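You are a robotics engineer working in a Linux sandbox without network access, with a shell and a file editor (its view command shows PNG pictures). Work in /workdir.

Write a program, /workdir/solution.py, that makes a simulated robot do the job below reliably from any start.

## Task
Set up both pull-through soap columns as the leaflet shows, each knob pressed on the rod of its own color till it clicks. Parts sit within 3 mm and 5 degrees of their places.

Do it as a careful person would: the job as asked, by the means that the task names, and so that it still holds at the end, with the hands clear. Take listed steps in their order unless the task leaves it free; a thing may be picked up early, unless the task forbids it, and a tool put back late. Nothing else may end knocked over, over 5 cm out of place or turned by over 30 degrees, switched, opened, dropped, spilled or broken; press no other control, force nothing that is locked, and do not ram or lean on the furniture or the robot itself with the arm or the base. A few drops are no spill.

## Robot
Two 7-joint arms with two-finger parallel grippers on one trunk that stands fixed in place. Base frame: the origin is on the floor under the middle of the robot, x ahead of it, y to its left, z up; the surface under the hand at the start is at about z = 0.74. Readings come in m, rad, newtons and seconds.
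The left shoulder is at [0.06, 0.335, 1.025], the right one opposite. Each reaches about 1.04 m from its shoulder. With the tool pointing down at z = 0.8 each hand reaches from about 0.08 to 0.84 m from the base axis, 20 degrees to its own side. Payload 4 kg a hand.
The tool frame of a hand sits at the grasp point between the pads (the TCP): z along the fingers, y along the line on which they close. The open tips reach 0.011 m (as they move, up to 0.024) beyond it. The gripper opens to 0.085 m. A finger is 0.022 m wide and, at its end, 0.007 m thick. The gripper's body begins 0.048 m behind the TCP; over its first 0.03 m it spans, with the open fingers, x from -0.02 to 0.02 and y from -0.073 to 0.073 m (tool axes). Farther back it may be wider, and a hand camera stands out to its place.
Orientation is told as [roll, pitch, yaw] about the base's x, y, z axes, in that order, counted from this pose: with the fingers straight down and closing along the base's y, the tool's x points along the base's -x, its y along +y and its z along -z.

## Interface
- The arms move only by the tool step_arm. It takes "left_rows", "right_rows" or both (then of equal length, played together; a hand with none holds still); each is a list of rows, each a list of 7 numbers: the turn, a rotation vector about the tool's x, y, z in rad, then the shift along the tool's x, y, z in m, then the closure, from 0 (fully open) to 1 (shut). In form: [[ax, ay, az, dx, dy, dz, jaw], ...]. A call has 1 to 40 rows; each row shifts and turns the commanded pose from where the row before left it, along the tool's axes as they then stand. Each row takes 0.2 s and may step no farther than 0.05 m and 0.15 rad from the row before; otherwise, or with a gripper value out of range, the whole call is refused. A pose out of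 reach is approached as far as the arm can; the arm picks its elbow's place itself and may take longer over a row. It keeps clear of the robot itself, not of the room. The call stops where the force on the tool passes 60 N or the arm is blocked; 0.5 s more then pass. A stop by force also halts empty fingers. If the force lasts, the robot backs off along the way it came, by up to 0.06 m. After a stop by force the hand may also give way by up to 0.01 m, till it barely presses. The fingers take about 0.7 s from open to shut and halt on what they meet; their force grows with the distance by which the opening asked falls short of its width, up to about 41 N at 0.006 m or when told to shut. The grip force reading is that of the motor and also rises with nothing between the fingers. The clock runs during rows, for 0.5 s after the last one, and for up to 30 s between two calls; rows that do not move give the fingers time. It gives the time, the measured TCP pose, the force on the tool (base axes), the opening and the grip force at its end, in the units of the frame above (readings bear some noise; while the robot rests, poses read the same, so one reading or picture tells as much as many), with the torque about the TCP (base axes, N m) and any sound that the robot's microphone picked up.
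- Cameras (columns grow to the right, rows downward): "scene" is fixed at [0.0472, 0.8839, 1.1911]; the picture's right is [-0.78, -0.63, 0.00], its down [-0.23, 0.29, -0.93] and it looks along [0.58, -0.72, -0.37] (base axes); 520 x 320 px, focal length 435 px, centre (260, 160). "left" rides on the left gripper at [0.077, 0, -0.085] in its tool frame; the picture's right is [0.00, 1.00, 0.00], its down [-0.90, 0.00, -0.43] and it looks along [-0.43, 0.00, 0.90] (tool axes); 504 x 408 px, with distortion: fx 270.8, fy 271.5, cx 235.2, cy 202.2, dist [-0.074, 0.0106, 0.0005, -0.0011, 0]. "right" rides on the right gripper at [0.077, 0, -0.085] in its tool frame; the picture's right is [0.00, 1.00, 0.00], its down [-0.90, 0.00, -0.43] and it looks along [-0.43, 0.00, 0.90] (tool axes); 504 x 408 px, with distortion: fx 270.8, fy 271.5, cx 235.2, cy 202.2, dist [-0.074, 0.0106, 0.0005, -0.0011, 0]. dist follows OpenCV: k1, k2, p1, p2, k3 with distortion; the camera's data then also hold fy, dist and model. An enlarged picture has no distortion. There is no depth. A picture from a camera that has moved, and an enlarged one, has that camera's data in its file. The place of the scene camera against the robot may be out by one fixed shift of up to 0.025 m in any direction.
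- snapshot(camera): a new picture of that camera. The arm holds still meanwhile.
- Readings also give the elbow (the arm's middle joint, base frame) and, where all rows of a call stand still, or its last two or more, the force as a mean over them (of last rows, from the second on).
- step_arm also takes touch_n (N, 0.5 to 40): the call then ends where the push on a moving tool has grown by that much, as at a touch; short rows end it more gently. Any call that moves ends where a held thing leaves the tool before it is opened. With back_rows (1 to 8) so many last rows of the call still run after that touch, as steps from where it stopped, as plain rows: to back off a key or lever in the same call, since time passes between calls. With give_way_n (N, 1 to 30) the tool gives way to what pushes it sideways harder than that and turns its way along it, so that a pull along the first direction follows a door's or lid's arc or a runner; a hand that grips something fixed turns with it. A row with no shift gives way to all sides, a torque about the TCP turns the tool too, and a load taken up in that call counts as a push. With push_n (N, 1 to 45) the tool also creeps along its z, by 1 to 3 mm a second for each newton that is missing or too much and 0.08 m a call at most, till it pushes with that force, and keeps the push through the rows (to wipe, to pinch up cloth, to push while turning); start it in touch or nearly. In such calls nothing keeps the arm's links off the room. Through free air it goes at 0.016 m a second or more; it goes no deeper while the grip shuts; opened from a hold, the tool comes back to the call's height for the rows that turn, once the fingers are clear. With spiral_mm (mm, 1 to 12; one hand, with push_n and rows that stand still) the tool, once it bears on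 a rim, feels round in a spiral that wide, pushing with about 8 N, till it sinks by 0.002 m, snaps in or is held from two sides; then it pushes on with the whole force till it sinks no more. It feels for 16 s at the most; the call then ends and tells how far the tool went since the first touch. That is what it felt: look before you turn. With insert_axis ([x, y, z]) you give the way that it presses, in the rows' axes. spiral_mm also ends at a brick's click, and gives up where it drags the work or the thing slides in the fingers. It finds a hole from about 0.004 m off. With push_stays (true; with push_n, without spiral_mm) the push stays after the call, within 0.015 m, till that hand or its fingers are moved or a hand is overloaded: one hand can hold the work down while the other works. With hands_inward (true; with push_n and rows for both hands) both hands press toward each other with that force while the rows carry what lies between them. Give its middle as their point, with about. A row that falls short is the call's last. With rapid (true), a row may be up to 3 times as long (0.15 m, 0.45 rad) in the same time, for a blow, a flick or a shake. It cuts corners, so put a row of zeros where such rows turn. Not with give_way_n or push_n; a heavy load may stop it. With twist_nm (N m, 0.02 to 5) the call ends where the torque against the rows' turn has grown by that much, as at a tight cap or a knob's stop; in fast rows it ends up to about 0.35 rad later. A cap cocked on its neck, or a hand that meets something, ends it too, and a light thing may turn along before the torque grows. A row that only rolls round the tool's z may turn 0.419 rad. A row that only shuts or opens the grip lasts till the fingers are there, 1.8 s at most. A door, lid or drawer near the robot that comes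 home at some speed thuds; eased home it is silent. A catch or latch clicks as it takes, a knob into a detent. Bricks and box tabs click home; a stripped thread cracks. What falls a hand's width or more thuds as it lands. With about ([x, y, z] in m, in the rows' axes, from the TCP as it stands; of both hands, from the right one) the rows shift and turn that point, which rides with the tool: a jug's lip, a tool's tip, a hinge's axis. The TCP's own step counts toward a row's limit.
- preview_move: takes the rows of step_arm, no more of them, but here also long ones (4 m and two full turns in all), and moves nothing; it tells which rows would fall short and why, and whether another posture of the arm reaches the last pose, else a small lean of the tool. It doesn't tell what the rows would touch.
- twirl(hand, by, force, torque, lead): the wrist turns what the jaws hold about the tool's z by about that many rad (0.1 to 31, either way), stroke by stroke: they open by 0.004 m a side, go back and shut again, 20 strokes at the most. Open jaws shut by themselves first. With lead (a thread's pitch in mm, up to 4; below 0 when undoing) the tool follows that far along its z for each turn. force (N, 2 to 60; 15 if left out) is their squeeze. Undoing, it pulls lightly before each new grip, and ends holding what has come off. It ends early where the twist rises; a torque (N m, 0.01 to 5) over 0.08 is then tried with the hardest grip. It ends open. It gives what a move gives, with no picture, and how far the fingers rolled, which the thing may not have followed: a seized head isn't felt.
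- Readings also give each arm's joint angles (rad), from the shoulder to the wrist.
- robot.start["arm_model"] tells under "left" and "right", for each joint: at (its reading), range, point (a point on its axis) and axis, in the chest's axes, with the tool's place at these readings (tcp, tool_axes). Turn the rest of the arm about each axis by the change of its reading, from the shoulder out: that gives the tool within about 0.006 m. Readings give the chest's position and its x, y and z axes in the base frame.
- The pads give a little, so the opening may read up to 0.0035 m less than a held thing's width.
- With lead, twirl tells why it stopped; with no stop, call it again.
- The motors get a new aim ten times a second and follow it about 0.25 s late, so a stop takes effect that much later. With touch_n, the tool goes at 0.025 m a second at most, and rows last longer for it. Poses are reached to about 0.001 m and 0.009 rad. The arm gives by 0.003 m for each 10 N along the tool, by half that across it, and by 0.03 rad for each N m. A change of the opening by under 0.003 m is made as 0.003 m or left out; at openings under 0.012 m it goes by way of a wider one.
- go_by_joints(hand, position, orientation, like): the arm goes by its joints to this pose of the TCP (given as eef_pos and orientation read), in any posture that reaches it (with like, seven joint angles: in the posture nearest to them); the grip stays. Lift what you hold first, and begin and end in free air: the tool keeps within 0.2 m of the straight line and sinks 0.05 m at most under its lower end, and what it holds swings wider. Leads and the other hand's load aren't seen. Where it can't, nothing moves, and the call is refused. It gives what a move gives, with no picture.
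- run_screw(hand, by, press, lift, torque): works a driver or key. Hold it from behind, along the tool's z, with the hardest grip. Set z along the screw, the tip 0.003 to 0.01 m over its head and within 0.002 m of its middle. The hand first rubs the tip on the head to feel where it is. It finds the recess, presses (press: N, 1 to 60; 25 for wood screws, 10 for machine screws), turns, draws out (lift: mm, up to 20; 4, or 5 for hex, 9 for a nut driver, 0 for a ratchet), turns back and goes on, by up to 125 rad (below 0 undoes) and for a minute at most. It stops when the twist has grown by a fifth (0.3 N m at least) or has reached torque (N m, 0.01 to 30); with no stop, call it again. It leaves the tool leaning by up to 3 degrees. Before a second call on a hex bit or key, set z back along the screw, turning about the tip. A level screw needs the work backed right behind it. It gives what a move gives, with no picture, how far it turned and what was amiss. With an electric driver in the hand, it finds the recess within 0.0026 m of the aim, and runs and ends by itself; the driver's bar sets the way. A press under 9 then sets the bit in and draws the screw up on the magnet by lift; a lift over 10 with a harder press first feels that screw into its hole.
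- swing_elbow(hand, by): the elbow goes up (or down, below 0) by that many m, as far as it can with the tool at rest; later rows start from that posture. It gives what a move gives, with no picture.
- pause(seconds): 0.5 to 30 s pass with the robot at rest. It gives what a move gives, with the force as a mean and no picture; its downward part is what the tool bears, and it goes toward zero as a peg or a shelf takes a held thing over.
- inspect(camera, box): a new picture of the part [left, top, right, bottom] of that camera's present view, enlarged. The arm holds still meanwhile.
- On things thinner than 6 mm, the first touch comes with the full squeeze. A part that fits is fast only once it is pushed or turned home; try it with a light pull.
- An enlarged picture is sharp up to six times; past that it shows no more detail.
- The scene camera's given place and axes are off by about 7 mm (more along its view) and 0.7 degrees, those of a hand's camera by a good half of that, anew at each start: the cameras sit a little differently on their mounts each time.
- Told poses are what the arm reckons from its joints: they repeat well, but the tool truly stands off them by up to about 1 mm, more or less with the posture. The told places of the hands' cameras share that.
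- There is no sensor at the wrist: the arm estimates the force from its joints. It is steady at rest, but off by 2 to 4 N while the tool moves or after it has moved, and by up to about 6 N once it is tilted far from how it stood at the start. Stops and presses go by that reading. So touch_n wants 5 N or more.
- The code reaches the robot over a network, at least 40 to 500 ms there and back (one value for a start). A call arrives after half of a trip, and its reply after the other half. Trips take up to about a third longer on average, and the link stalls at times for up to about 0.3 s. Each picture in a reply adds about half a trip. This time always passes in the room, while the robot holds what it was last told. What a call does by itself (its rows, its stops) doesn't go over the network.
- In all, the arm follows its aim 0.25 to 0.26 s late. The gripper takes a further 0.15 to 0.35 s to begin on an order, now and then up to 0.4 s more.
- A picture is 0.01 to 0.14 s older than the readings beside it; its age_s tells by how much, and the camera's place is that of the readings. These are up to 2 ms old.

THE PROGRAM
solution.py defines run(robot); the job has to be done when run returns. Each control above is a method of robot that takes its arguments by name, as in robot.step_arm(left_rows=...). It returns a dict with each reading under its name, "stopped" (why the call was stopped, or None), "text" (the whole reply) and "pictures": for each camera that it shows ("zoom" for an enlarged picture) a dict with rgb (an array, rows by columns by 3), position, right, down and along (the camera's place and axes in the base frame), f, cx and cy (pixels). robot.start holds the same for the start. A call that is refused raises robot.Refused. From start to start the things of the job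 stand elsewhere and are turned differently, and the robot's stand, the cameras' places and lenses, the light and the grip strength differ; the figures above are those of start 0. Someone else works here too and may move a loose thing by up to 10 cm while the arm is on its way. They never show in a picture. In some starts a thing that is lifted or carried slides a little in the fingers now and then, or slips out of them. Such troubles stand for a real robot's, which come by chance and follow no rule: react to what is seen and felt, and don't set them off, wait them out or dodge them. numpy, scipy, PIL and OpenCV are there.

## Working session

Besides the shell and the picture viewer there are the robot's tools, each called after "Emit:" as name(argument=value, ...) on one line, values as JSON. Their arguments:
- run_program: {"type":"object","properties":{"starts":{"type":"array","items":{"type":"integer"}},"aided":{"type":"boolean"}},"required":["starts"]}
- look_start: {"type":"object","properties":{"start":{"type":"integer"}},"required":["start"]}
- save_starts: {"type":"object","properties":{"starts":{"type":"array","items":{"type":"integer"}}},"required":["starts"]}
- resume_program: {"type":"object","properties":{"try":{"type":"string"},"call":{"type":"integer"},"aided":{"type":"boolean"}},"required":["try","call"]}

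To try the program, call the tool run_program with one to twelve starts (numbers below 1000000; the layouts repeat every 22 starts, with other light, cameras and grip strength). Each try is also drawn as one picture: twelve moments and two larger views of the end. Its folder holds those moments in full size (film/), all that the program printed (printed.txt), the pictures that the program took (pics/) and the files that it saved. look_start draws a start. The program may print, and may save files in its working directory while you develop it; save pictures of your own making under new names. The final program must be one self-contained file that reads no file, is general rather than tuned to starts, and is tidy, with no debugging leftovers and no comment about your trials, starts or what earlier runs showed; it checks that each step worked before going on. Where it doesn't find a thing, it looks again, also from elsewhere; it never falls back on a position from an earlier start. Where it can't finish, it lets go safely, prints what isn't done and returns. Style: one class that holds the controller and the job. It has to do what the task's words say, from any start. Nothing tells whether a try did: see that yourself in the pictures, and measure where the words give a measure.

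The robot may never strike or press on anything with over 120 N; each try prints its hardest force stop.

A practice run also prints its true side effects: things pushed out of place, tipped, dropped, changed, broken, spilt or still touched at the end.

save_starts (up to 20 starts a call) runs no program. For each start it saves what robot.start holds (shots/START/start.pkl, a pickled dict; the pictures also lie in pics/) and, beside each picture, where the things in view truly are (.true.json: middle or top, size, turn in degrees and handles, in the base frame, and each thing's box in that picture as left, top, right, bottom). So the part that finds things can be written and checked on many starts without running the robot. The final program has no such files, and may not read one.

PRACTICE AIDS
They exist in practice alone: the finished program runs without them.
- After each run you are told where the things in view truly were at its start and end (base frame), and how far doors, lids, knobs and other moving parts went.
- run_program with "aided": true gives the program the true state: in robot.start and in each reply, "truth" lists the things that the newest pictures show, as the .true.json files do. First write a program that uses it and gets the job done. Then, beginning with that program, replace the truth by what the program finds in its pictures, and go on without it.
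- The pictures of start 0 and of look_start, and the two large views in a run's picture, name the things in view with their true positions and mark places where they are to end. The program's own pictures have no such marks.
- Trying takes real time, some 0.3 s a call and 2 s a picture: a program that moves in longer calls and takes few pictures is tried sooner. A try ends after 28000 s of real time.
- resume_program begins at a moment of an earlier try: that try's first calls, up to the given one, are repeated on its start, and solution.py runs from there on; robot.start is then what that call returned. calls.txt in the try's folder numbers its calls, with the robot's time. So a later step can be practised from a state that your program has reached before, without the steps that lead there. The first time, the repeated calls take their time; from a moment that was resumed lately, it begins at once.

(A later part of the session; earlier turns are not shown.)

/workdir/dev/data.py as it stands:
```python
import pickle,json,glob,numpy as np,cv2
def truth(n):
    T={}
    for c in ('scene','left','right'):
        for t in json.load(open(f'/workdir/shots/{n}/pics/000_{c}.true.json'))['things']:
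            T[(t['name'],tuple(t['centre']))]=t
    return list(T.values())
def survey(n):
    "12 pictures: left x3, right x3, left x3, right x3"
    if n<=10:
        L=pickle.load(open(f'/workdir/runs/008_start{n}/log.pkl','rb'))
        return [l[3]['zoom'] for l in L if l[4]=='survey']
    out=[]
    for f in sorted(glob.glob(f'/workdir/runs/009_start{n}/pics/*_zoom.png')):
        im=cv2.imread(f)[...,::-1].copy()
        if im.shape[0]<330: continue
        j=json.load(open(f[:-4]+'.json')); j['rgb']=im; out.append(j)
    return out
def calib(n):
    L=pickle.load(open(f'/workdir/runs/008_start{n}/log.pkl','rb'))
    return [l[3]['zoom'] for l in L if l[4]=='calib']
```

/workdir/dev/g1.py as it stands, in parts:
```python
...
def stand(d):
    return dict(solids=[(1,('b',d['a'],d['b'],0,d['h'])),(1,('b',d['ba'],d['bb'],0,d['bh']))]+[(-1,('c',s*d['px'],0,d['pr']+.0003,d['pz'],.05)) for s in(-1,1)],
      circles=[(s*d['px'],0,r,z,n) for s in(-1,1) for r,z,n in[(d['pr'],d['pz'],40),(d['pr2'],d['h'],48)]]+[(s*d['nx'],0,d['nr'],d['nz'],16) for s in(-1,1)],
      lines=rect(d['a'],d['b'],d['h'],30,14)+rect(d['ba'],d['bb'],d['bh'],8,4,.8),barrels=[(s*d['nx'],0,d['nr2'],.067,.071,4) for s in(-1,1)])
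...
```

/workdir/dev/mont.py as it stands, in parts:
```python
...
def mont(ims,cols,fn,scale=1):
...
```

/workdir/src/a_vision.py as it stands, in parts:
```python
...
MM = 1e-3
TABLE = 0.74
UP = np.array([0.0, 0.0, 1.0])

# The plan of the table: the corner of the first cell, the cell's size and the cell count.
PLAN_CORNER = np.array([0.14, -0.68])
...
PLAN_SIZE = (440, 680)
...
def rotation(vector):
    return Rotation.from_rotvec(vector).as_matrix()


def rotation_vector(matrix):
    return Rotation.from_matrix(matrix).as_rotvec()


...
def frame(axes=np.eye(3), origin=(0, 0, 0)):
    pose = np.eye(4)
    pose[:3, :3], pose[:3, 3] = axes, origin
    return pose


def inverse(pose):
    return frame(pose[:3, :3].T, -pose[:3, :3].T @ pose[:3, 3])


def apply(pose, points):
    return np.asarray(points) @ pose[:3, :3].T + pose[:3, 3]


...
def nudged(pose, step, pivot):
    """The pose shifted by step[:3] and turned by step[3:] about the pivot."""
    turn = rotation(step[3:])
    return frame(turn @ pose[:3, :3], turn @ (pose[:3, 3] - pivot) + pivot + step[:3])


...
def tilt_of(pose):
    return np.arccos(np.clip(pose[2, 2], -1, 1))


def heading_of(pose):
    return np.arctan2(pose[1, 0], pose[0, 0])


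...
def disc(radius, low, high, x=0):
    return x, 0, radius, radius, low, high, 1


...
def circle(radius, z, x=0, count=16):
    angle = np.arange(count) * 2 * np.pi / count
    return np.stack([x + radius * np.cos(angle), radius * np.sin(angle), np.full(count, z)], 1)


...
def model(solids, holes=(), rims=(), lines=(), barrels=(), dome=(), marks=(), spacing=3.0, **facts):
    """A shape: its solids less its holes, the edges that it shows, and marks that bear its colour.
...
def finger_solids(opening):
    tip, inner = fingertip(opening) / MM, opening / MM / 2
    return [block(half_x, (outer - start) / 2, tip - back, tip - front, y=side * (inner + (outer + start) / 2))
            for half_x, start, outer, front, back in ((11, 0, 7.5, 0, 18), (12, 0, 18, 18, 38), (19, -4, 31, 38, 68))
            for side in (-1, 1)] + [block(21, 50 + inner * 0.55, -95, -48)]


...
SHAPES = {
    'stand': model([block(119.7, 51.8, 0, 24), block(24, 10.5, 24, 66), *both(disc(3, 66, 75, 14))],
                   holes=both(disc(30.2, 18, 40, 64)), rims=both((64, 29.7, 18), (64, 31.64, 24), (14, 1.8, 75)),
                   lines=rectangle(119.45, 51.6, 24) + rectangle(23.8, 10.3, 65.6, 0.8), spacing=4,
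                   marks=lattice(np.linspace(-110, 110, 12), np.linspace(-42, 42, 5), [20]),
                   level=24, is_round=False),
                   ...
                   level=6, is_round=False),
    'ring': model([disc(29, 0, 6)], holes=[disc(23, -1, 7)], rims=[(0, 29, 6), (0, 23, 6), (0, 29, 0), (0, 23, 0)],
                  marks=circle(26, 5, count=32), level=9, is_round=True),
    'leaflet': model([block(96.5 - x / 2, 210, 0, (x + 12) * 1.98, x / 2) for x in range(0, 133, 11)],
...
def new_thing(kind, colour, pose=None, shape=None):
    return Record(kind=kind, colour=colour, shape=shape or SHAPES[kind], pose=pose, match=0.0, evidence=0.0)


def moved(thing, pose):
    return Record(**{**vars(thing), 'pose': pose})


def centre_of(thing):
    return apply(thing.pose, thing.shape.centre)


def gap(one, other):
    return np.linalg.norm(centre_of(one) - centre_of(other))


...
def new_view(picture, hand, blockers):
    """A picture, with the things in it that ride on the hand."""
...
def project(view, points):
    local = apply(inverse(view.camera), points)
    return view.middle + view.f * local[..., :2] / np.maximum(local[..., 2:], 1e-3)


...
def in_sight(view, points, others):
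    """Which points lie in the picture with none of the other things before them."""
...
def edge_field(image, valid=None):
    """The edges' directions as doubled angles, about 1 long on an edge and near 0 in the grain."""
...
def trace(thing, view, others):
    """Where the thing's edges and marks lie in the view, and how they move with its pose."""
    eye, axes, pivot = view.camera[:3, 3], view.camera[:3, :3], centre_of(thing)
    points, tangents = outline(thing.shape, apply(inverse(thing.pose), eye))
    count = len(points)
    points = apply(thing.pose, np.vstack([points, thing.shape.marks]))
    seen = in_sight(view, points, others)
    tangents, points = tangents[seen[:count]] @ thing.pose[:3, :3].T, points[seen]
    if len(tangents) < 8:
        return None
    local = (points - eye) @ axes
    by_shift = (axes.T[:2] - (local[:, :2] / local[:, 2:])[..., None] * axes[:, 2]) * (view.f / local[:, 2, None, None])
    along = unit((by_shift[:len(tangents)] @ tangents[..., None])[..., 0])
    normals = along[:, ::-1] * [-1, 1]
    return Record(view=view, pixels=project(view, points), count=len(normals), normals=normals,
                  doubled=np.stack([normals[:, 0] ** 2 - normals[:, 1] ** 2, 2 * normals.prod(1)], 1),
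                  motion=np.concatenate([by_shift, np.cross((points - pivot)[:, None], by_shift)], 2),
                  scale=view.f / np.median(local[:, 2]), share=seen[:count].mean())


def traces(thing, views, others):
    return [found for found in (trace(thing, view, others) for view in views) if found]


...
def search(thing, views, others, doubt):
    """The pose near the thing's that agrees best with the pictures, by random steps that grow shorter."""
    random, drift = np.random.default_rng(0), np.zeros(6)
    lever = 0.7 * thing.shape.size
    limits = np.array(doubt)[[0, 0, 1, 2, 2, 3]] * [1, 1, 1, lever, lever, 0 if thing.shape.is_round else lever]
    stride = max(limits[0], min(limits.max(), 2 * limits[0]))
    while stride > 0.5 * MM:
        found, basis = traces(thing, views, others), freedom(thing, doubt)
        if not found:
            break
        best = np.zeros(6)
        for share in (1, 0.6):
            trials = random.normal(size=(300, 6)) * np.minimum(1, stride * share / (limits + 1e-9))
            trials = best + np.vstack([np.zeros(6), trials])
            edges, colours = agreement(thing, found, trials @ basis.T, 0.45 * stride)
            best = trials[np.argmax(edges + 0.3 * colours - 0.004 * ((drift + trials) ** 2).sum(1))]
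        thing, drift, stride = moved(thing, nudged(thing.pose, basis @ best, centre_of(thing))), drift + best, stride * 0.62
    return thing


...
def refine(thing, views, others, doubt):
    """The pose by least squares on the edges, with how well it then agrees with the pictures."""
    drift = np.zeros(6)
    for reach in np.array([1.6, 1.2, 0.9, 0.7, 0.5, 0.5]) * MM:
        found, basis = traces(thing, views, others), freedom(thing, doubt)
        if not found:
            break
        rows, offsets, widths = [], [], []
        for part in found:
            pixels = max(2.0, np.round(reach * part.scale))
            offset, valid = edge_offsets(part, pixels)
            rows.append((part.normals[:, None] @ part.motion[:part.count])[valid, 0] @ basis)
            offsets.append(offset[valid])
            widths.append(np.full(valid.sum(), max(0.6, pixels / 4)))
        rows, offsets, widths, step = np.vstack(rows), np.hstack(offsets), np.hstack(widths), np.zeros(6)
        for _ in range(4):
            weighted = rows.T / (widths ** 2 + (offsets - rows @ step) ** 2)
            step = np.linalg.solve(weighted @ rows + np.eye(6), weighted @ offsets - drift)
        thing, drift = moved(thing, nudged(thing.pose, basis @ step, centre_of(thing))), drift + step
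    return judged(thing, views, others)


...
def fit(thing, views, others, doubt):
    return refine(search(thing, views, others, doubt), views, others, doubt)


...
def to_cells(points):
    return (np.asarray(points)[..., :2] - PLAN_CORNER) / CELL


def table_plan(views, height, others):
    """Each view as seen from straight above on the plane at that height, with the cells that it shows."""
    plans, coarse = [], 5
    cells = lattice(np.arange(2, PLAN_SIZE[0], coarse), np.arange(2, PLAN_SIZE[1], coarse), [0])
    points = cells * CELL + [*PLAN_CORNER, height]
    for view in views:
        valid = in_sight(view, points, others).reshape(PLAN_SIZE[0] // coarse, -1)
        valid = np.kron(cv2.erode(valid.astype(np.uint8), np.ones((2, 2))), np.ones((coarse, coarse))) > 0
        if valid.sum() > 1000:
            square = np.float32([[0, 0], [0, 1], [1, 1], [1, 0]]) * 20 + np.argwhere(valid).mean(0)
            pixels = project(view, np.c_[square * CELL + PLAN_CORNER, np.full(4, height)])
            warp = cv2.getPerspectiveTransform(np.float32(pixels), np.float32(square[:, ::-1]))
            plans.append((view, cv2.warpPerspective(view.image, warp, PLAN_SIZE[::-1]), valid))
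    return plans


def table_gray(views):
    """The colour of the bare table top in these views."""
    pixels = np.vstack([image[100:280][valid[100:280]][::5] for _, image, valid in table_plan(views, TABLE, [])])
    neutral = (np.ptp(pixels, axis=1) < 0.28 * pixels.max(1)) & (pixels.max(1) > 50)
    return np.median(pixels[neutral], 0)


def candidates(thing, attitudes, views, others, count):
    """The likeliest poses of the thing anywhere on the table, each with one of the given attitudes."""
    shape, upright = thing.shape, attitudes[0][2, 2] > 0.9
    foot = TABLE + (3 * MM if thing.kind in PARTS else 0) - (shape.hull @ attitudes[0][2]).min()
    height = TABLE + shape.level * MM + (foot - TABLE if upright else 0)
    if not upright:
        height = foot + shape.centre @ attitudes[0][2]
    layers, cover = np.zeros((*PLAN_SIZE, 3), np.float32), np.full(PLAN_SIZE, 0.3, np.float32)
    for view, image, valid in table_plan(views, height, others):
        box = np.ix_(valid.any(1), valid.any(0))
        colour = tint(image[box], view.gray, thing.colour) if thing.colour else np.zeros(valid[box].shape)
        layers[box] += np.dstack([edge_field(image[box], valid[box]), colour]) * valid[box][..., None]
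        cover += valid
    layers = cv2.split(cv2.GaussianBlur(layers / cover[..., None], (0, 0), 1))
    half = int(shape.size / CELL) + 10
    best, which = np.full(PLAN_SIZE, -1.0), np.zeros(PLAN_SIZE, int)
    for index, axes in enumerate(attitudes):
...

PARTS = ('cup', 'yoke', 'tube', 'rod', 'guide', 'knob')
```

```bash
cd /workdir && python - <<'E'
import re
s=open('src/a_vision.py').read()
s=s.replace("""    return Record(view=view, pixels=project(view, points), count=len(normals), normals=normals,""","""    return Record(view=view, points=points, pixels=project(view, points), count=len(normals), normals=normals,""")
s=s.replace("""

PARTS = ('cup', 'yoke', 'tube', 'rod', 'guide', 'knob')
""",'''

def attitudes(kind, way):
    """The turns in which a thing may rest: way is 'upright', 'lying' or 'inverted'."""
    if kind == 'leaflet':
        return [rotation(UP * angle) for angle in np.radians(np.arange(-45, 46, 5))]
    if way == 'lying':
        lean = rotation([0, np.radians(98 if kind == 'rod' else 92), 0])
        return [rotation(UP * angle) @ lean for angle in np.radians(np.arange(0, 360, 15))]
    flip = rotation([np.pi * (way == 'inverted'), 0, 0])
    return [rotation(UP * angle) @ flip for angle in np.radians([0] if SHAPES[kind].is_round else np.arange(0, 180, 6))]


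def mount_correction(stand, sightings):
    """The camera's true pose in its told one, from views of the stand that were each fitted on their own."""
    def as_pose(values):
        return frame(rotation(values[3:]), values[:3])

    def residuals(values):
        mount, place, *slips = values.reshape(-1, 6) * doubts
        pose, parts = nudged(stand.pose, place, stand.pose[:3, 3]), [values]
        for (seen, part), slip in zip(sightings, slips):
            view = Record(**{**vars(part.view), 'camera': part.view.told @ as_pose(slip) @ as_pose(mount)})
            pixels = project(view, apply(pose @ inverse(seen.pose), part.points[:part.count]))
            parts.append(((pixels - part.pixels[:part.count]) * part.normals).sum(1) / 0.6)
        return np.hstack(parts)

    doubts = np.array([[4, 4, 4, 7, 7, 7], [20, 20, 0.4, 0.1, 0.1, 100]] + [[0.4] * 3 + [1.2] * 3] * len(sightings)) * MM
    mount, place = least_squares(residuals, np.zeros(doubts.size), method='lm').x.reshape(-1, 6)[:2] * doubts[:2]
    return as_pose(mount), nudged(stand.pose, place, stand.pose[:3, 3])
''')
s=s.replace("""UP = np.array([0.0, 0.0, 1.0])
""","""UP = np.array([0.0, 0.0, 1.0])
PARTS = ('cup', 'yoke', 'tube', 'rod', 'guide', 'knob')
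""")
open('src/a_vision.py','w').write(s)
E
cat > dev/viz.py <<'E'
import numpy as np,cv2
def overlay(V,view,things,others=()):
    im=np.clip(view.image,0,255).astype(np.uint8).copy()
    for t in things:
        if t.pose is None: continue
        p=V.trace(t,view,[o for o in others if o is not t])
        if p:
            for u in p.pixels[:p.count]: cv2.circle(im,(int(u[0]*16),int(u[1]*16)),12,(0,255,0),-1,cv2.LINE_AA,4)
    return im
E
cat > dev/t4.py <<'E'
import sys,time; sys.path[:0]=['dev','src']
from data import *; from mont import mont
import a_vision as V
from a_vision import *
from viz import overlay
CAM=frame(Rotation.from_matrix(np.array([[0,1,0],[-.903,0,-.43],[-.43,0,.903]]).T).as_matrix(),[.077,0,-.085])
def mk(p,h):
    v=new_view(p,h,[]); v.blockers=[new_thing('hand',None,v.told@inverse(CAM),model(finger_solids(.085)))]; return v
def tr(n,name): return [t for t in truth(n) if name in t['name']]
def cands(kind,col,views,others,count,doubt,ways=('upright',),sub=None):
    t=new_thing(kind,col); out=[]
    for w in ways:
        for p in candidates(t,attitudes(kind,w),views,others,count):
            q=moved(t,p); vs=sorted(traces(q,views,others),key=lambda a:-a.count*a.scale**.5)[:3]
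            out.append(fit(q,[a.view for a in vs],others,doubt))
    return sorted(out,key=lambda a:-a.evidence)
def world(n,verbose=True):
    t0=time.time(); P=survey(n); H={'left':[mk(p,'left') for p in P[:3]+P[6:9]],'right':[mk(p,'right') for p in P[3:6]+P[9:]]}
    for h in H:
        g=table_gray(H[h])
        for v in H[h]: v.gray=g
    views=H['left']+H['right']; wide=[v for v in views if v.f<300]
    lf=cands('leaflet','white',wide,[],2,(.012,.003,.005,.06))[0]
    st=cands('stand','brown',wide,[lf],2,(.006,.004,.005,.06))[0]; t1=time.time()
    msg=f'{n} '
    for h in H:
        C=[mk(p,h) for p in (calib(n)[:4] if h=='left' else calib(n)[4:])] if n<=10 else []
        for v in C: v.gray=H[h][0].gray
        S=[]
        for v in C+H[h]:
            f=fit(st,[v],[],(.007,.007,.01,.05)); p=trace(f,v,[])
            if p and f.match>.5 and p.count>120: S.append((f,p))
        m,st.pose=mount_correction(st,S)
        for v in H[h]: v.camera=v.told@m
        if verbose>1: print(h,len(S),[round(f.match,2) for f,_ in S],(m[:3,3]*1e3).round(1),(rotation_vector(m[:3,:3])*1e3).round(1))
    t2=time.time()
    lf=fit(lf,wide,[],(.008,.002,.005,.03)); W=[lf,st]
    spec=[('board','tan',2,'board'),('cup','orange',2,'cup'),('yoke','black',1,'yoke'),('guide','white',2,'guide'),('rod','pink',1,'pink disc'),('rod','teal',1,'teal disc'),('knob','pink',1,'pink knob'),('knob','teal',1,'teal knob'),('ring',None,2,None),('tube',None,2,'tube')]
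    def err(t,name):
        e=[np.linalg.norm(centre_of(t)-q['centre']) for q in tr(n,name)]
        return f'{min(e)*1e3:.0f}' if e else '?'
    msg+=f'leaf {lf.match:.2f}/{err(lf,"leaflet")} stand {st.match:.2f}/{err(st,"stand")} '
    for kind,col,k,name in spec:
        d={'board':(.008,.0003,.001,.05),'ring':(.003,.0005,.001,.01)}.get(kind,(.004,.003,.13,.06))
        c=cands(kind,col,wide if kind=='board' else views,W,k+(3 if kind=='tube' else 1),d); got=[]
        for q in c:
            if all(gap(q,g)>.04 for g in got): got.append(q)
        W+=got[:k]; msg+=f'{kind[:2]} '+' '.join(f'{q.match:.2f}'+(f'/{err(q,name)}' if name else '') for q in got[:k])+(f' ({got[k].match:.2f}) ' if len(got)>k else ' ')
    print(msg,f'{t1-t0:.0f}+{t2-t1:.0f}+{time.time()-t2:.0f}s',flush=True)
    return W,views
if __name__=='__main__':
    A=list(map(int,sys.argv[1:]))
    for n in A: W,views=world(n,2 if len(A)==1 else 1)
    if len(A)==1: mont([overlay(V,views[i],W,W) for i in (3,4,5,9,10,11)],3,'dev/m.png')
E
python dev/t4.py 3
```

```text
left 8 [np.float64(0.92), np.float64(0.92), np.float64(0.93), np.float64(0.91), np.float64(0.82), np.float64(0.89), np.float64(0.86), np.float64(0.89)] [-2.4  4.7  2.3] [ 5.2 -0.1  0.9]
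right 8 [np.float64(0.93), np.float64(0.93), np.float64(0.94), np.float64(0.93), np.float64(0.85), np.float64(0.95), np.float64(0.88), np.float64(0.91)] [1.2 1.5 1.6] [ 0.4 -3.4 -0.2]
3 leaf 0.93/? stand 0.84/5 bo 0.82/3 0.64/4 (0.44) cu 0.95/4 0.92/5 yo 0.90/7 (0.37) gu 0.81/6 0.84/4 (0.60) ro 0.64/11 (-0.00) ro 0.78/5 (-0.00) kn 0.84/4 (0.00) kn 0.97/3 (0.21) ri 0.84 0.00 (0.28) tu 0.81/225 0.95/313 (0.72)  2+1+7s/workdir/src/a_vision.py:250: RuntimeWarning: divide by zero encountered in scalar divide
  spread = np.arccos(min(1, radius / np.hypot(eye[0] - x, eye[1])))
```

```bash
cd /workdir && sed -i 's|radius / np.hypot(eye\[0\] - x, eye\[1\])))|radius / (np.hypot(eye[0] - x, eye[1]) + 1e-9)))|' src/a_vision.py && cat > dev/t5.py <<'E'
from t4 import *
W,views=world(3,1)
for t in W: print(t.kind,centre_of(t).round(4),round(np.degrees(tilt_of(t.pose)),1),round(np.degrees(heading_of(t.pose)),1),round(t.evidence))
print([(t['name'],t['centre'],t['tilt']) for t in truth(3)])
mont([overlay(V,views[i],W,W) for i in (3,4,5,9,10,11)],3,'dev/m.png')
E
python dev/t5.py
```

```text
3 leaf 0.93/? stand 0.84/5 bo 0.82/3 0.64/4 (0.44) cu 0.95/4 0.92/5 yo 0.90/7 (0.37) gu 0.81/6 0.84/4 (0.60) ro 0.64/11 (-0.00) ro 0.78/5 (-0.00) kn 0.84/4 (0.00) kn 0.97/3 (0.21) ri 0.84 0.00 (0.28) tu 0.81/225 0.95/313 (0.72)  3+1+7s
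leaflet [ 0.9719 -0.0357  0.8884] 0.3 -5.3 40
stand [ 0.5929 -0.0379  0.7817] 0.6 -2.6 451
board [ 0.5539 -0.3015  0.7437] 0.1 93.7 90
board [0.5354 0.2964 0.7441] 0.1 106.0 58
cup [ 0.3887 -0.2659  0.7581] 5.7 -0.1 373
cup [0.4164 0.1428 0.7599] 11.9 -0.0 258
yoke [0.6868 0.3143 0.7569] 1.0 95.2 786
guide [ 0.6427 -0.366   0.7574] 1.1 0.1 275
guide [0.3944 0.3581 0.755 ] 2.2 0.1 202
rod [0.5162 0.191  0.8121] 8.4 -0.0 115
rod [ 0.4525 -0.3842  0.8125] 0.3 -0.0 194
knob [ 0.5165 -0.4111  0.7596] 5.9 0.2 97
knob [ 0.622  -0.2121  0.7577] 3.1 -0.0 121
ring [ 0.5493 -0.2513  0.746 ] 0.0 0.0 177
ring [0.5477 0.2478 0.7427] 0.0 0.0 0
tube [0.671  0.2486 0.7926] 18.8 -0.1 269
tube [ 0.3848 -0.2618  0.7726] 7.3 0.2 200
[('column stand', [0.593, -0.04, 0.777], 0), ('double ring yoke', [0.688, 0.313, 0.75], 0), ('end cup', [0.418, 0.141, 0.755], 11), ('column tube', [0.482, 0.371, 0.791], 0), ('pink disc rod', [0.515, 0.18, 0.809], 0), ('spoked rod guide', [0.394, 0.355, 0.753], 0), ('end cup', [0.39, -0.268, 0.755], 11), ('column tube', [0.697, -0.275, 0.791], 0), ('teal disc rod', [0.454, -0.387, 0.809], 0), ('spoked rod guide', [0.645, -0.369, 0.753], 0), ('pink knob', [0.518, -0.413, 0.757], 0), ('teal knob', [0.622, -0.215, 0.757], 0), ('right column parts board', [0.554, -0.304, 0.746], 0), ('left column parts board', [0.534, 0.293, 0.746], 0)]
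```

View /workdir/dev/m.png

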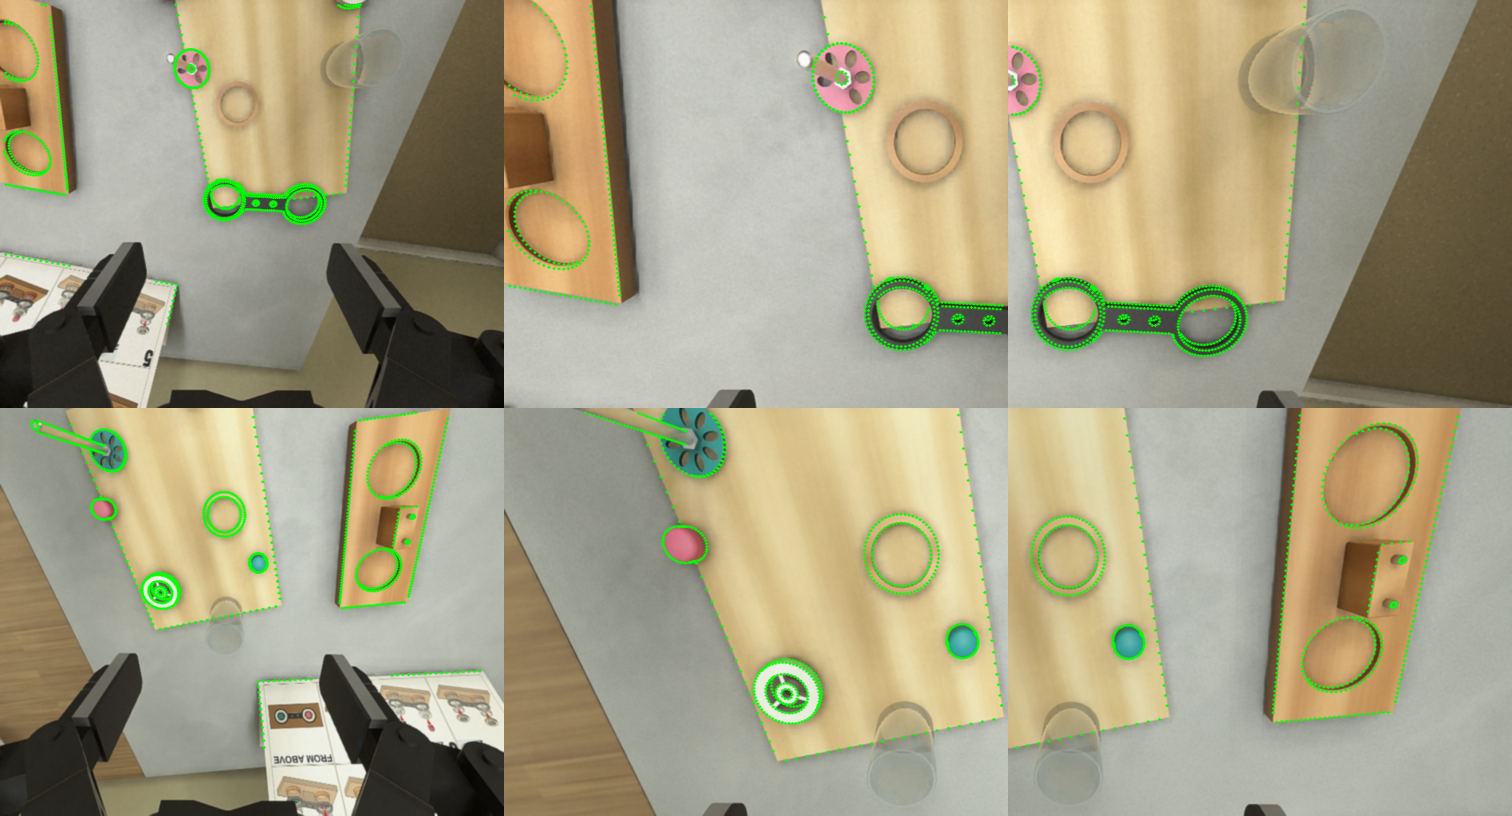

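```bash
cd /workdir && python - <<'E'
s=open('src/a_vision.py').read()
def rep(a,b,n=1):
    global s
    assert s.count(a)>=1,a
    s=s.replace(a,b)
rep("""    'ring': model([disc(29, 0, 6)], holes=[disc(23, -1, 7)], rims=[(0, 29, 6), (0, 23, 6), (0, 29, 0), (0, 23, 0)],
                  marks=circle(26, 5, count=32), level=9, is_round=True),""","""    'ring': model([disc(29, 0, 12)], holes=[disc(23, 6, 13)], rims=[(0, 29, 12), (0, 23, 12), (0, 29, 6), (0, 23, 6)],
                  level=12, is_round=True),""")
rep("""    doubts = np.array([[4, 4, 4, 7, 7, 7],""","""    level = frame(rotation(UP * heading_of(stand.pose)), [*stand.pose[:2, 3], TABLE])
    doubts = np.array([[4, 4, 4, 7, 7, 7],""")
rep("nudged(stand.pose, place, stand.pose[:3, 3])","nudged(level, place, level[:3, 3])")
rep("""def gap(one, other):""","""def pivot_of(thing):
    return apply(thing.pose, UP * thing.shape.level * MM)


def gap(one, other):""")
rep("view.camera[:3, :3], centre_of(thing)","view.camera[:3, :3], pivot_of(thing)")
rep("basis @ best, centre_of(thing))","basis @ best, pivot_of(thing))")
rep("basis @ step, centre_of(thing))","basis @ step, pivot_of(thing))")
rep("    lever = 0.7 * thing.shape.size\n","    lever = 0.6 * np.linalg.norm(thing.shape.hull - UP * thing.shape.level * MM, axis=1).max()\n")
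rep('''def table_plan(views, height, others):
    """Each view as seen from straight above on the plane at that height, with the cells that it shows."""''','''def table_plan(views, height, others, distractors=()):
    """Each view as seen from straight above on the plane at that height, with the cells that it shows.

    Cells are left out where one of the others stands before them or one of the distractors behind them.
    """''')
rep("""        valid = in_sight(view, points, others).reshape(PLAN_SIZE[0] // coarse, -1)
""","""        valid, eye = in_sight(view, points, others), view.camera[:3, 3]
        valid[valid] = in_sight(view, eye + (points[valid] - eye) * (eye[2] - TABLE) / (eye[2] - height), distractors)
        valid = valid.reshape(PLAN_SIZE[0] // coarse, -1)
""")
rep("""    for view, image, valid in table_plan(views, height, others):""","""    distractors = [other for other in others if not thing.colour and other.kind not in ('board', 'leaflet')]
    for view, image, valid in table_plan(views, height, others, distractors):""")
open('src/a_vision.py','w').write(s)
E
sed -i 's/\[round(f.match,2) for f,_ in S\]/np.round([f.match for f,_ in S],2)/' dev/t4.py; export OMP_NUM_THREADS=1 OPENBLAS_NUM_THREADS=1; python dev/t4.py 3; (python dev/t4.py 0 1 2 4 5 6 7 8 9 10 > /tmp/a.txt 2>&1 & python dev/t4.py 11 12 13 14 15 16 17 18 19 20 21 > /tmp/b.txt 2>&1; wait); cat /tmp/a.txt /tmp/b.txt
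```

```text
left 8 [0.92 0.92 0.93 0.91 0.82 0.89 0.86 0.89] [-2.7  3.2  6.6] [ 6.7 -0.3 -6.4]
right 8 [0.93 0.93 0.94 0.93 0.85 0.95 0.88 0.91] [1.1 0.7 5.6] [-1.2 -3.8 -8.4]
3 leaf 0.94/? stand 0.84/1 bo 0.82/4 0.65/4 (0.43) cu 0.95/1 0.92/2 yo 0.90/3 (0.46) gu 0.81/3 0.85/1 (0.63) ro 0.59/10 (0.04) ro 0.78/3 (0.04) kn 0.84/2 (0.00) kn 0.97/3 (0.46) ri 0.87 0.80 (0.45) tu 0.59/4 0.40/83 (0.36)  3+1+8s
0 leaf 0.94/? stand 0.77/1 bo 0.84/4 0.66/4 (0.42) cu 0.93/2 0.94/2 yo 0.88/2 gu 0.80/3 0.83/2 (0.69) ro 0.53/6 (0.00) ro 0.69/3 (0.00) kn 0.80/1 (0.45) kn 0.95/1 (0.31) ri 0.86 0.51 (0.41) tu 0.65/5 0.59/1 (0.70)  3+1+9s
1 leaf 0.93/? stand 0.80/2 bo 0.90/4 0.73/4 (0.67) cu 0.94/2 0.92/2 yo 0.93/1 (0.43) gu 0.88/3 0.81/2 (0.58) ro 0.44/12 (0.00) ro 0.74/2 (0.00) kn 0.75/2 (0.19) kn 0.84/6 (0.28) ri 0.86 0.83 tu 0.71/110 0.58/1 (0.41)  3+1+9s
2 leaf 0.94/13 stand 0.86/1 bo 0.84/4 0.84/4 (0.63) cu 0.96/1 0.95/2 yo 0.90/1 (0.45) gu 0.83/2 0.84/1 (0.62) ro 0.62/9 (0.00) ro 0.33/12 (0.00) kn 0.81/7 (0.50) kn 0.88/2 (0.62) ri 0.82 0.83 (0.54) tu 0.70/2 0.61/1 (0.39)  3+1+9s
4 leaf 0.91/? stand 0.81/1 bo 0.72/3 0.80/4 cu 0.89/1 0.87/1 yo 0.85/1 (0.38) gu 0.87/2 0.82/1 (0.60) ro 0.68/2 (0.00) ro 0.66/5 (0.21) kn 0.84/0 (0.56) kn 0.85/1 (0.43) ri 0.79 0.76 (0.40) tu 0.64/1 0.55/167 (0.27)  3+1+8s
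5 leaf 0.93/? stand 0.65/1 bo 0.84/4 0.64/4 (0.51) cu 0.94/1 0.85/2 yo 0.90/1 (0.21) gu 0.82/2 0.87/8 (0.62) ro 0.59/6 (0.00) ro 0.61/11 (0.00) kn 0.77/2 (0.66) kn 0.95/1 (0.38) ri 0.78 0.40 (0.42) tu 0.56/128 0.53/2 (0.59)  3+1+8s
6 leaf 0.96/? stand 0.82/2 bo 0.88/4 0.84/3 (0.48) cu 0.94/8 0.94/1 yo 0.87/1 (0.00) gu 0.83/2 0.85/3 (0.58) ro 0.74/2 (0.00) ro 0.80/2 (0.00) kn 0.87/2 (0.00) kn 0.96/2 (0.45) ri 0.88 0.88 (0.60) tu 0.74/3 0.44/200 (0.47)  3+1+7s
7 leaf 0.93/14 stand 0.81/1 bo 0.74/4 0.50/69 (0.05) cu 0.95/1 0.90/2 yo 0.91/1 (0.40) gu 0.80/1 0.85/5 (0.59) ro 0.73/1 (0.00) ro 0.74/1 (0.00) kn 0.77/1 (0.58) kn 0.94/2 (0.51) ri 0.78 0.56 (0.41) tu 0.68/4 0.63/126 (0.56)  3+1+8s
8 leaf 0.94/10 stand 0.85/1 bo 0.84/4 0.83/3 (0.51) cu 0.96/1 0.95/2 yo 0.92/1 (0.38) gu 0.85/2 0.80/1 (0.66) ro 0.80/3 (0.00) ro 0.79/2 (0.00) kn 0.89/7 (0.72) kn 0.96/2 (0.72) ri 0.83 0.84 (0.56) tu 0.71/1 0.64/1 (0.38)  3+1+8s
9 leaf 0.92/? stand 0.79/2 bo 0.80/5 0.81/4 (0.44) cu 0.90/1 0.90/3 yo 0.83/2 (0.00) gu 0.83/2 0.87/4 (0.53) ro 0.63/2 (0.00) ro 0.71/3 (0.00) kn 0.83/3 (0.52) kn 0.94/3 (0.55) ri 0.80 0.73 tu 0.41/160 0.40/120 (0.47)  3+1+8s
10 leaf 0.93/? stand 0.76/2 bo 0.83/4 0.72/4 (0.47) cu 0.95/1 0.92/2 yo 0.93/2 (0.49) gu 0.86/3 0.83/2 (0.55) ro 0.77/2 (-0.00) ro 0.62/2 (-0.00) kn 0.80/11 (0.57) kn 0.95/6 (0.69) ri 0.85 0.82 (0.58) tu 0.81/2 0.72/1 (0.30)  3+1+8s
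11 leaf 0.91/? stand 0.71/3 bo 0.75/4 0.70/4 (0.55) cu 0.94/4 0.86/7 yo 0.89/3 (0.39) gu 0.82/4 0.84/3 (0.64) ro 0.51/4 (0.00) ro 0.69/5 (0.01) kn 0.80/6 (0.42) kn 0.92/5 (0.16) ri 0.83 0.77 (0.50) tu 0.39/350 0.36/315 (0.28)  3+0+8s
12 leaf 0.89/13 stand 0.78/4 bo 0.82/6 0.82/5 (0.46) cu 0.94/3 0.87/4 yo 0.89/3 (0.46) gu 0.86/4 0.86/3 (0.73) ro 0.73/5 (0.00) ro 0.78/4 (0.00) kn 0.56/5 (0.40) kn 0.79/5 (0.38) ri 0.87 0.82 tu 0.64/4 0.65/211 (0.50)  3+1+9s
13 leaf 0.90/? stand 0.78/4 bo 0.89/5 0.68/5 (0.35) cu 0.94/4 0.95/4 yo 0.91/5 (0.47) gu 0.69/184 0.86/5 (0.86) ro 0.71/6 (0.00) ro 0.72/3 (0.00) kn 0.76/4 (0.74) kn 0.96/3 (0.46) ri 0.86 0.70 (0.51) tu 0.69/5 0.65/5 (0.65)  3+1+8s
14 leaf 0.89/? stand 0.83/1 bo 0.85/3 0.77/5 (0.51) cu 0.96/2 0.93/4 yo 0.92/5 (0.62) gu 0.83/4 0.85/1 (0.65) ro 0.52/4 (-0.02) ro 0.73/1 (-0.02) kn 0.76/1 (0.51) kn 0.95/1 (0.68) ri 0.86 0.82 (0.50) tu 0.71/2 0.64/4 (0.55)  3+1+9s
15 leaf 0.81/? stand 0.74/8 bo 0.89/8 0.77/4 (0.48) cu 0.93/2 0.94/7 yo 0.90/3 (0.49) gu 0.85/6 0.85/3 (0.59) ro 0.70/4 (0.00) ro 0.79/8 (0.00) kn 0.72/8 (0.22) kn 0.96/7 (0.46) ri 0.84 0.81 (0.52) tu 0.76/105 0.57/9 (0.43)  3+0+9s
16 leaf 0.86/? stand 0.78/6 bo 0.84/5 0.74/4 (0.38) cu 0.95/5 0.94/2 yo 0.91/3 (0.52) gu 0.84/3 0.84/6 (0.68) ro 0.64/6 (0.00) ro 0.64/6 (0.00) kn 0.76/5 (0.70) kn 0.96/7 (0.35) ri 0.84 0.84 tu 0.91/235 0.77/158 (0.27)  2+0+8s
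17 leaf 0.95/16 stand 0.75/5 bo 0.81/5 0.70/2 (0.44) cu 0.94/4 0.96/4 yo 0.94/3 (0.46) gu 0.75/1 0.84/4 (0.44) ro 0.72/2 (0.04) ro 0.76/6 (0.10) kn 0.84/5 (0.25) kn 0.73/5 (0.46) ri 0.85 0.83 (0.73) tu 0.82/7 0.68/4 (0.32)  3+0+8s
18 leaf 0.93/? stand 0.77/3 bo 0.80/5 0.75/4 (0.44) cu 0.95/2 0.96/3 yo 0.90/2 (0.39) gu 0.73/350 0.86/4 (0.86) ro 0.91/12 (0.00) ro 0.78/3 (0.00) kn 0.82/9 (0.00) kn 0.93/3 (0.52) ri 0.87 0.80 (0.28) tu 0.59/2 0.43/305 (0.43)  3+0+8s
19 leaf 0.86/14 stand 0.83/5 bo 0.79/6 0.72/6 (0.39) cu 0.93/5 0.84/8 yo 0.91/10 (0.62) gu 0.83/5 0.91/7 (0.63) ro 0.56/11 (-0.37) ro 0.81/5 (-0.37) kn 0.85/5 (0.74) kn 0.93/5 ri 0.76 0.73 (0.44) tu 0.78/101 0.77/122 (0.62)  3+0+9s
20 leaf 0.89/? stand 0.85/5 bo 0.76/5 0.76/4 (0.35) cu 0.95/5 0.93/3 yo 0.90/3 (0.44) gu 0.82/3 0.87/8 (0.62) ro 0.75/3 (0.00) ro 0.77/4 (-0.07) kn 0.79/5 (0.54) kn 0.88/5 (0.40) ri 0.81 0.79 (0.58) tu 0.58/6 0.46/261 (0.37)  3+0+9s
21 leaf 0.90/? stand 0.84/2 bo 0.77/5 0.73/3 (0.45) cu 0.96/3 0.86/2 yo 0.88/3 (0.55) gu 0.86/2 0.63/278 (0.87) ro 0.46/10 (0.00) ro 0.77/2 (0.00) kn 0.85/2 (0.30) kn 0.92/3 (0.48) ri 0.81 0.82 (0.72) tu 0.69/3 0.78/170 (0.54)  3+0+10s
```

```bash
cd /workdir && export OMP_NUM_THREADS=1 OPENBLAS_NUM_THREADS=1; cat > dev/t6.py <<'E'
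from t4 import *
import pickle
for n in map(int,sys.argv[1:]):
    W,views=world(n,1)
    for v in views: v.cache={}; v.image=v.image.astype(np.float16)
    pickle.dump((W,views),open(f'/tmp/w{n}.pkl','wb'))
E
(python dev/t6.py 0 1 2 3 4 5 6 7 8 9 10 > /tmp/a.txt 2>&1 & python dev/t6.py 11 12 13 14 15 16 17 18 19 20 21 > /tmp/b.txt 2>&1; wait)
cat > dev/t7.py <<'E'
from t4 import *
import pickle
def load(n):
    W,views=pickle.load(open(f'/tmp/w{n}.pkl','rb'))
    for v in views: v.image=v.image.astype(np.float32)
    for t in W: t.shape=SHAPES[t.kind]
    return W,views
if __name__=='__main__':
  ims=[]
  for n in (9,11,16,19):
    W,views=load(n); O=[t for t in W if t.kind!='tube']
    pl=table_plan(views,.833,O,[o for o in O if o.kind not in('board','leaflet')])
    im=sum(i*v[...,None] for _,i,v in pl)/(sum(v for _,i,v in pl)[...,None]+1e-6)
    F=sum(edge_field(i,v)*v[...,None] for _,i,v in pl)/(sum(v for _,i,v in pl)[...,None]+.3)
    im=im.astype(np.uint8); F=np.repeat(np.clip(np.linalg.norm(F,axis=2)*400,0,255).astype(np.uint8)[...,None],3,2)
    for a in (im,F):
        for q in tr(n,'tube'): cv2.circle(a,np.rint(to_cells(q['centre'])[::-1]).astype(int),25,(0,255,0),1)
        for k,p in enumerate(candidates(new_thing('tube',None),attitudes('tube','upright'),views,O,6)): cv2.putText(a,str(k),np.rint(to_cells(p[:3,3])[::-1]).astype(int)+[-4,4],0,.5,(255,0,0))
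    ims+=[im[20:380],F[20:380]]
  mont(ims,2,'dev/m.png')
E
python dev/t7.py
```

```text
(no output)
```

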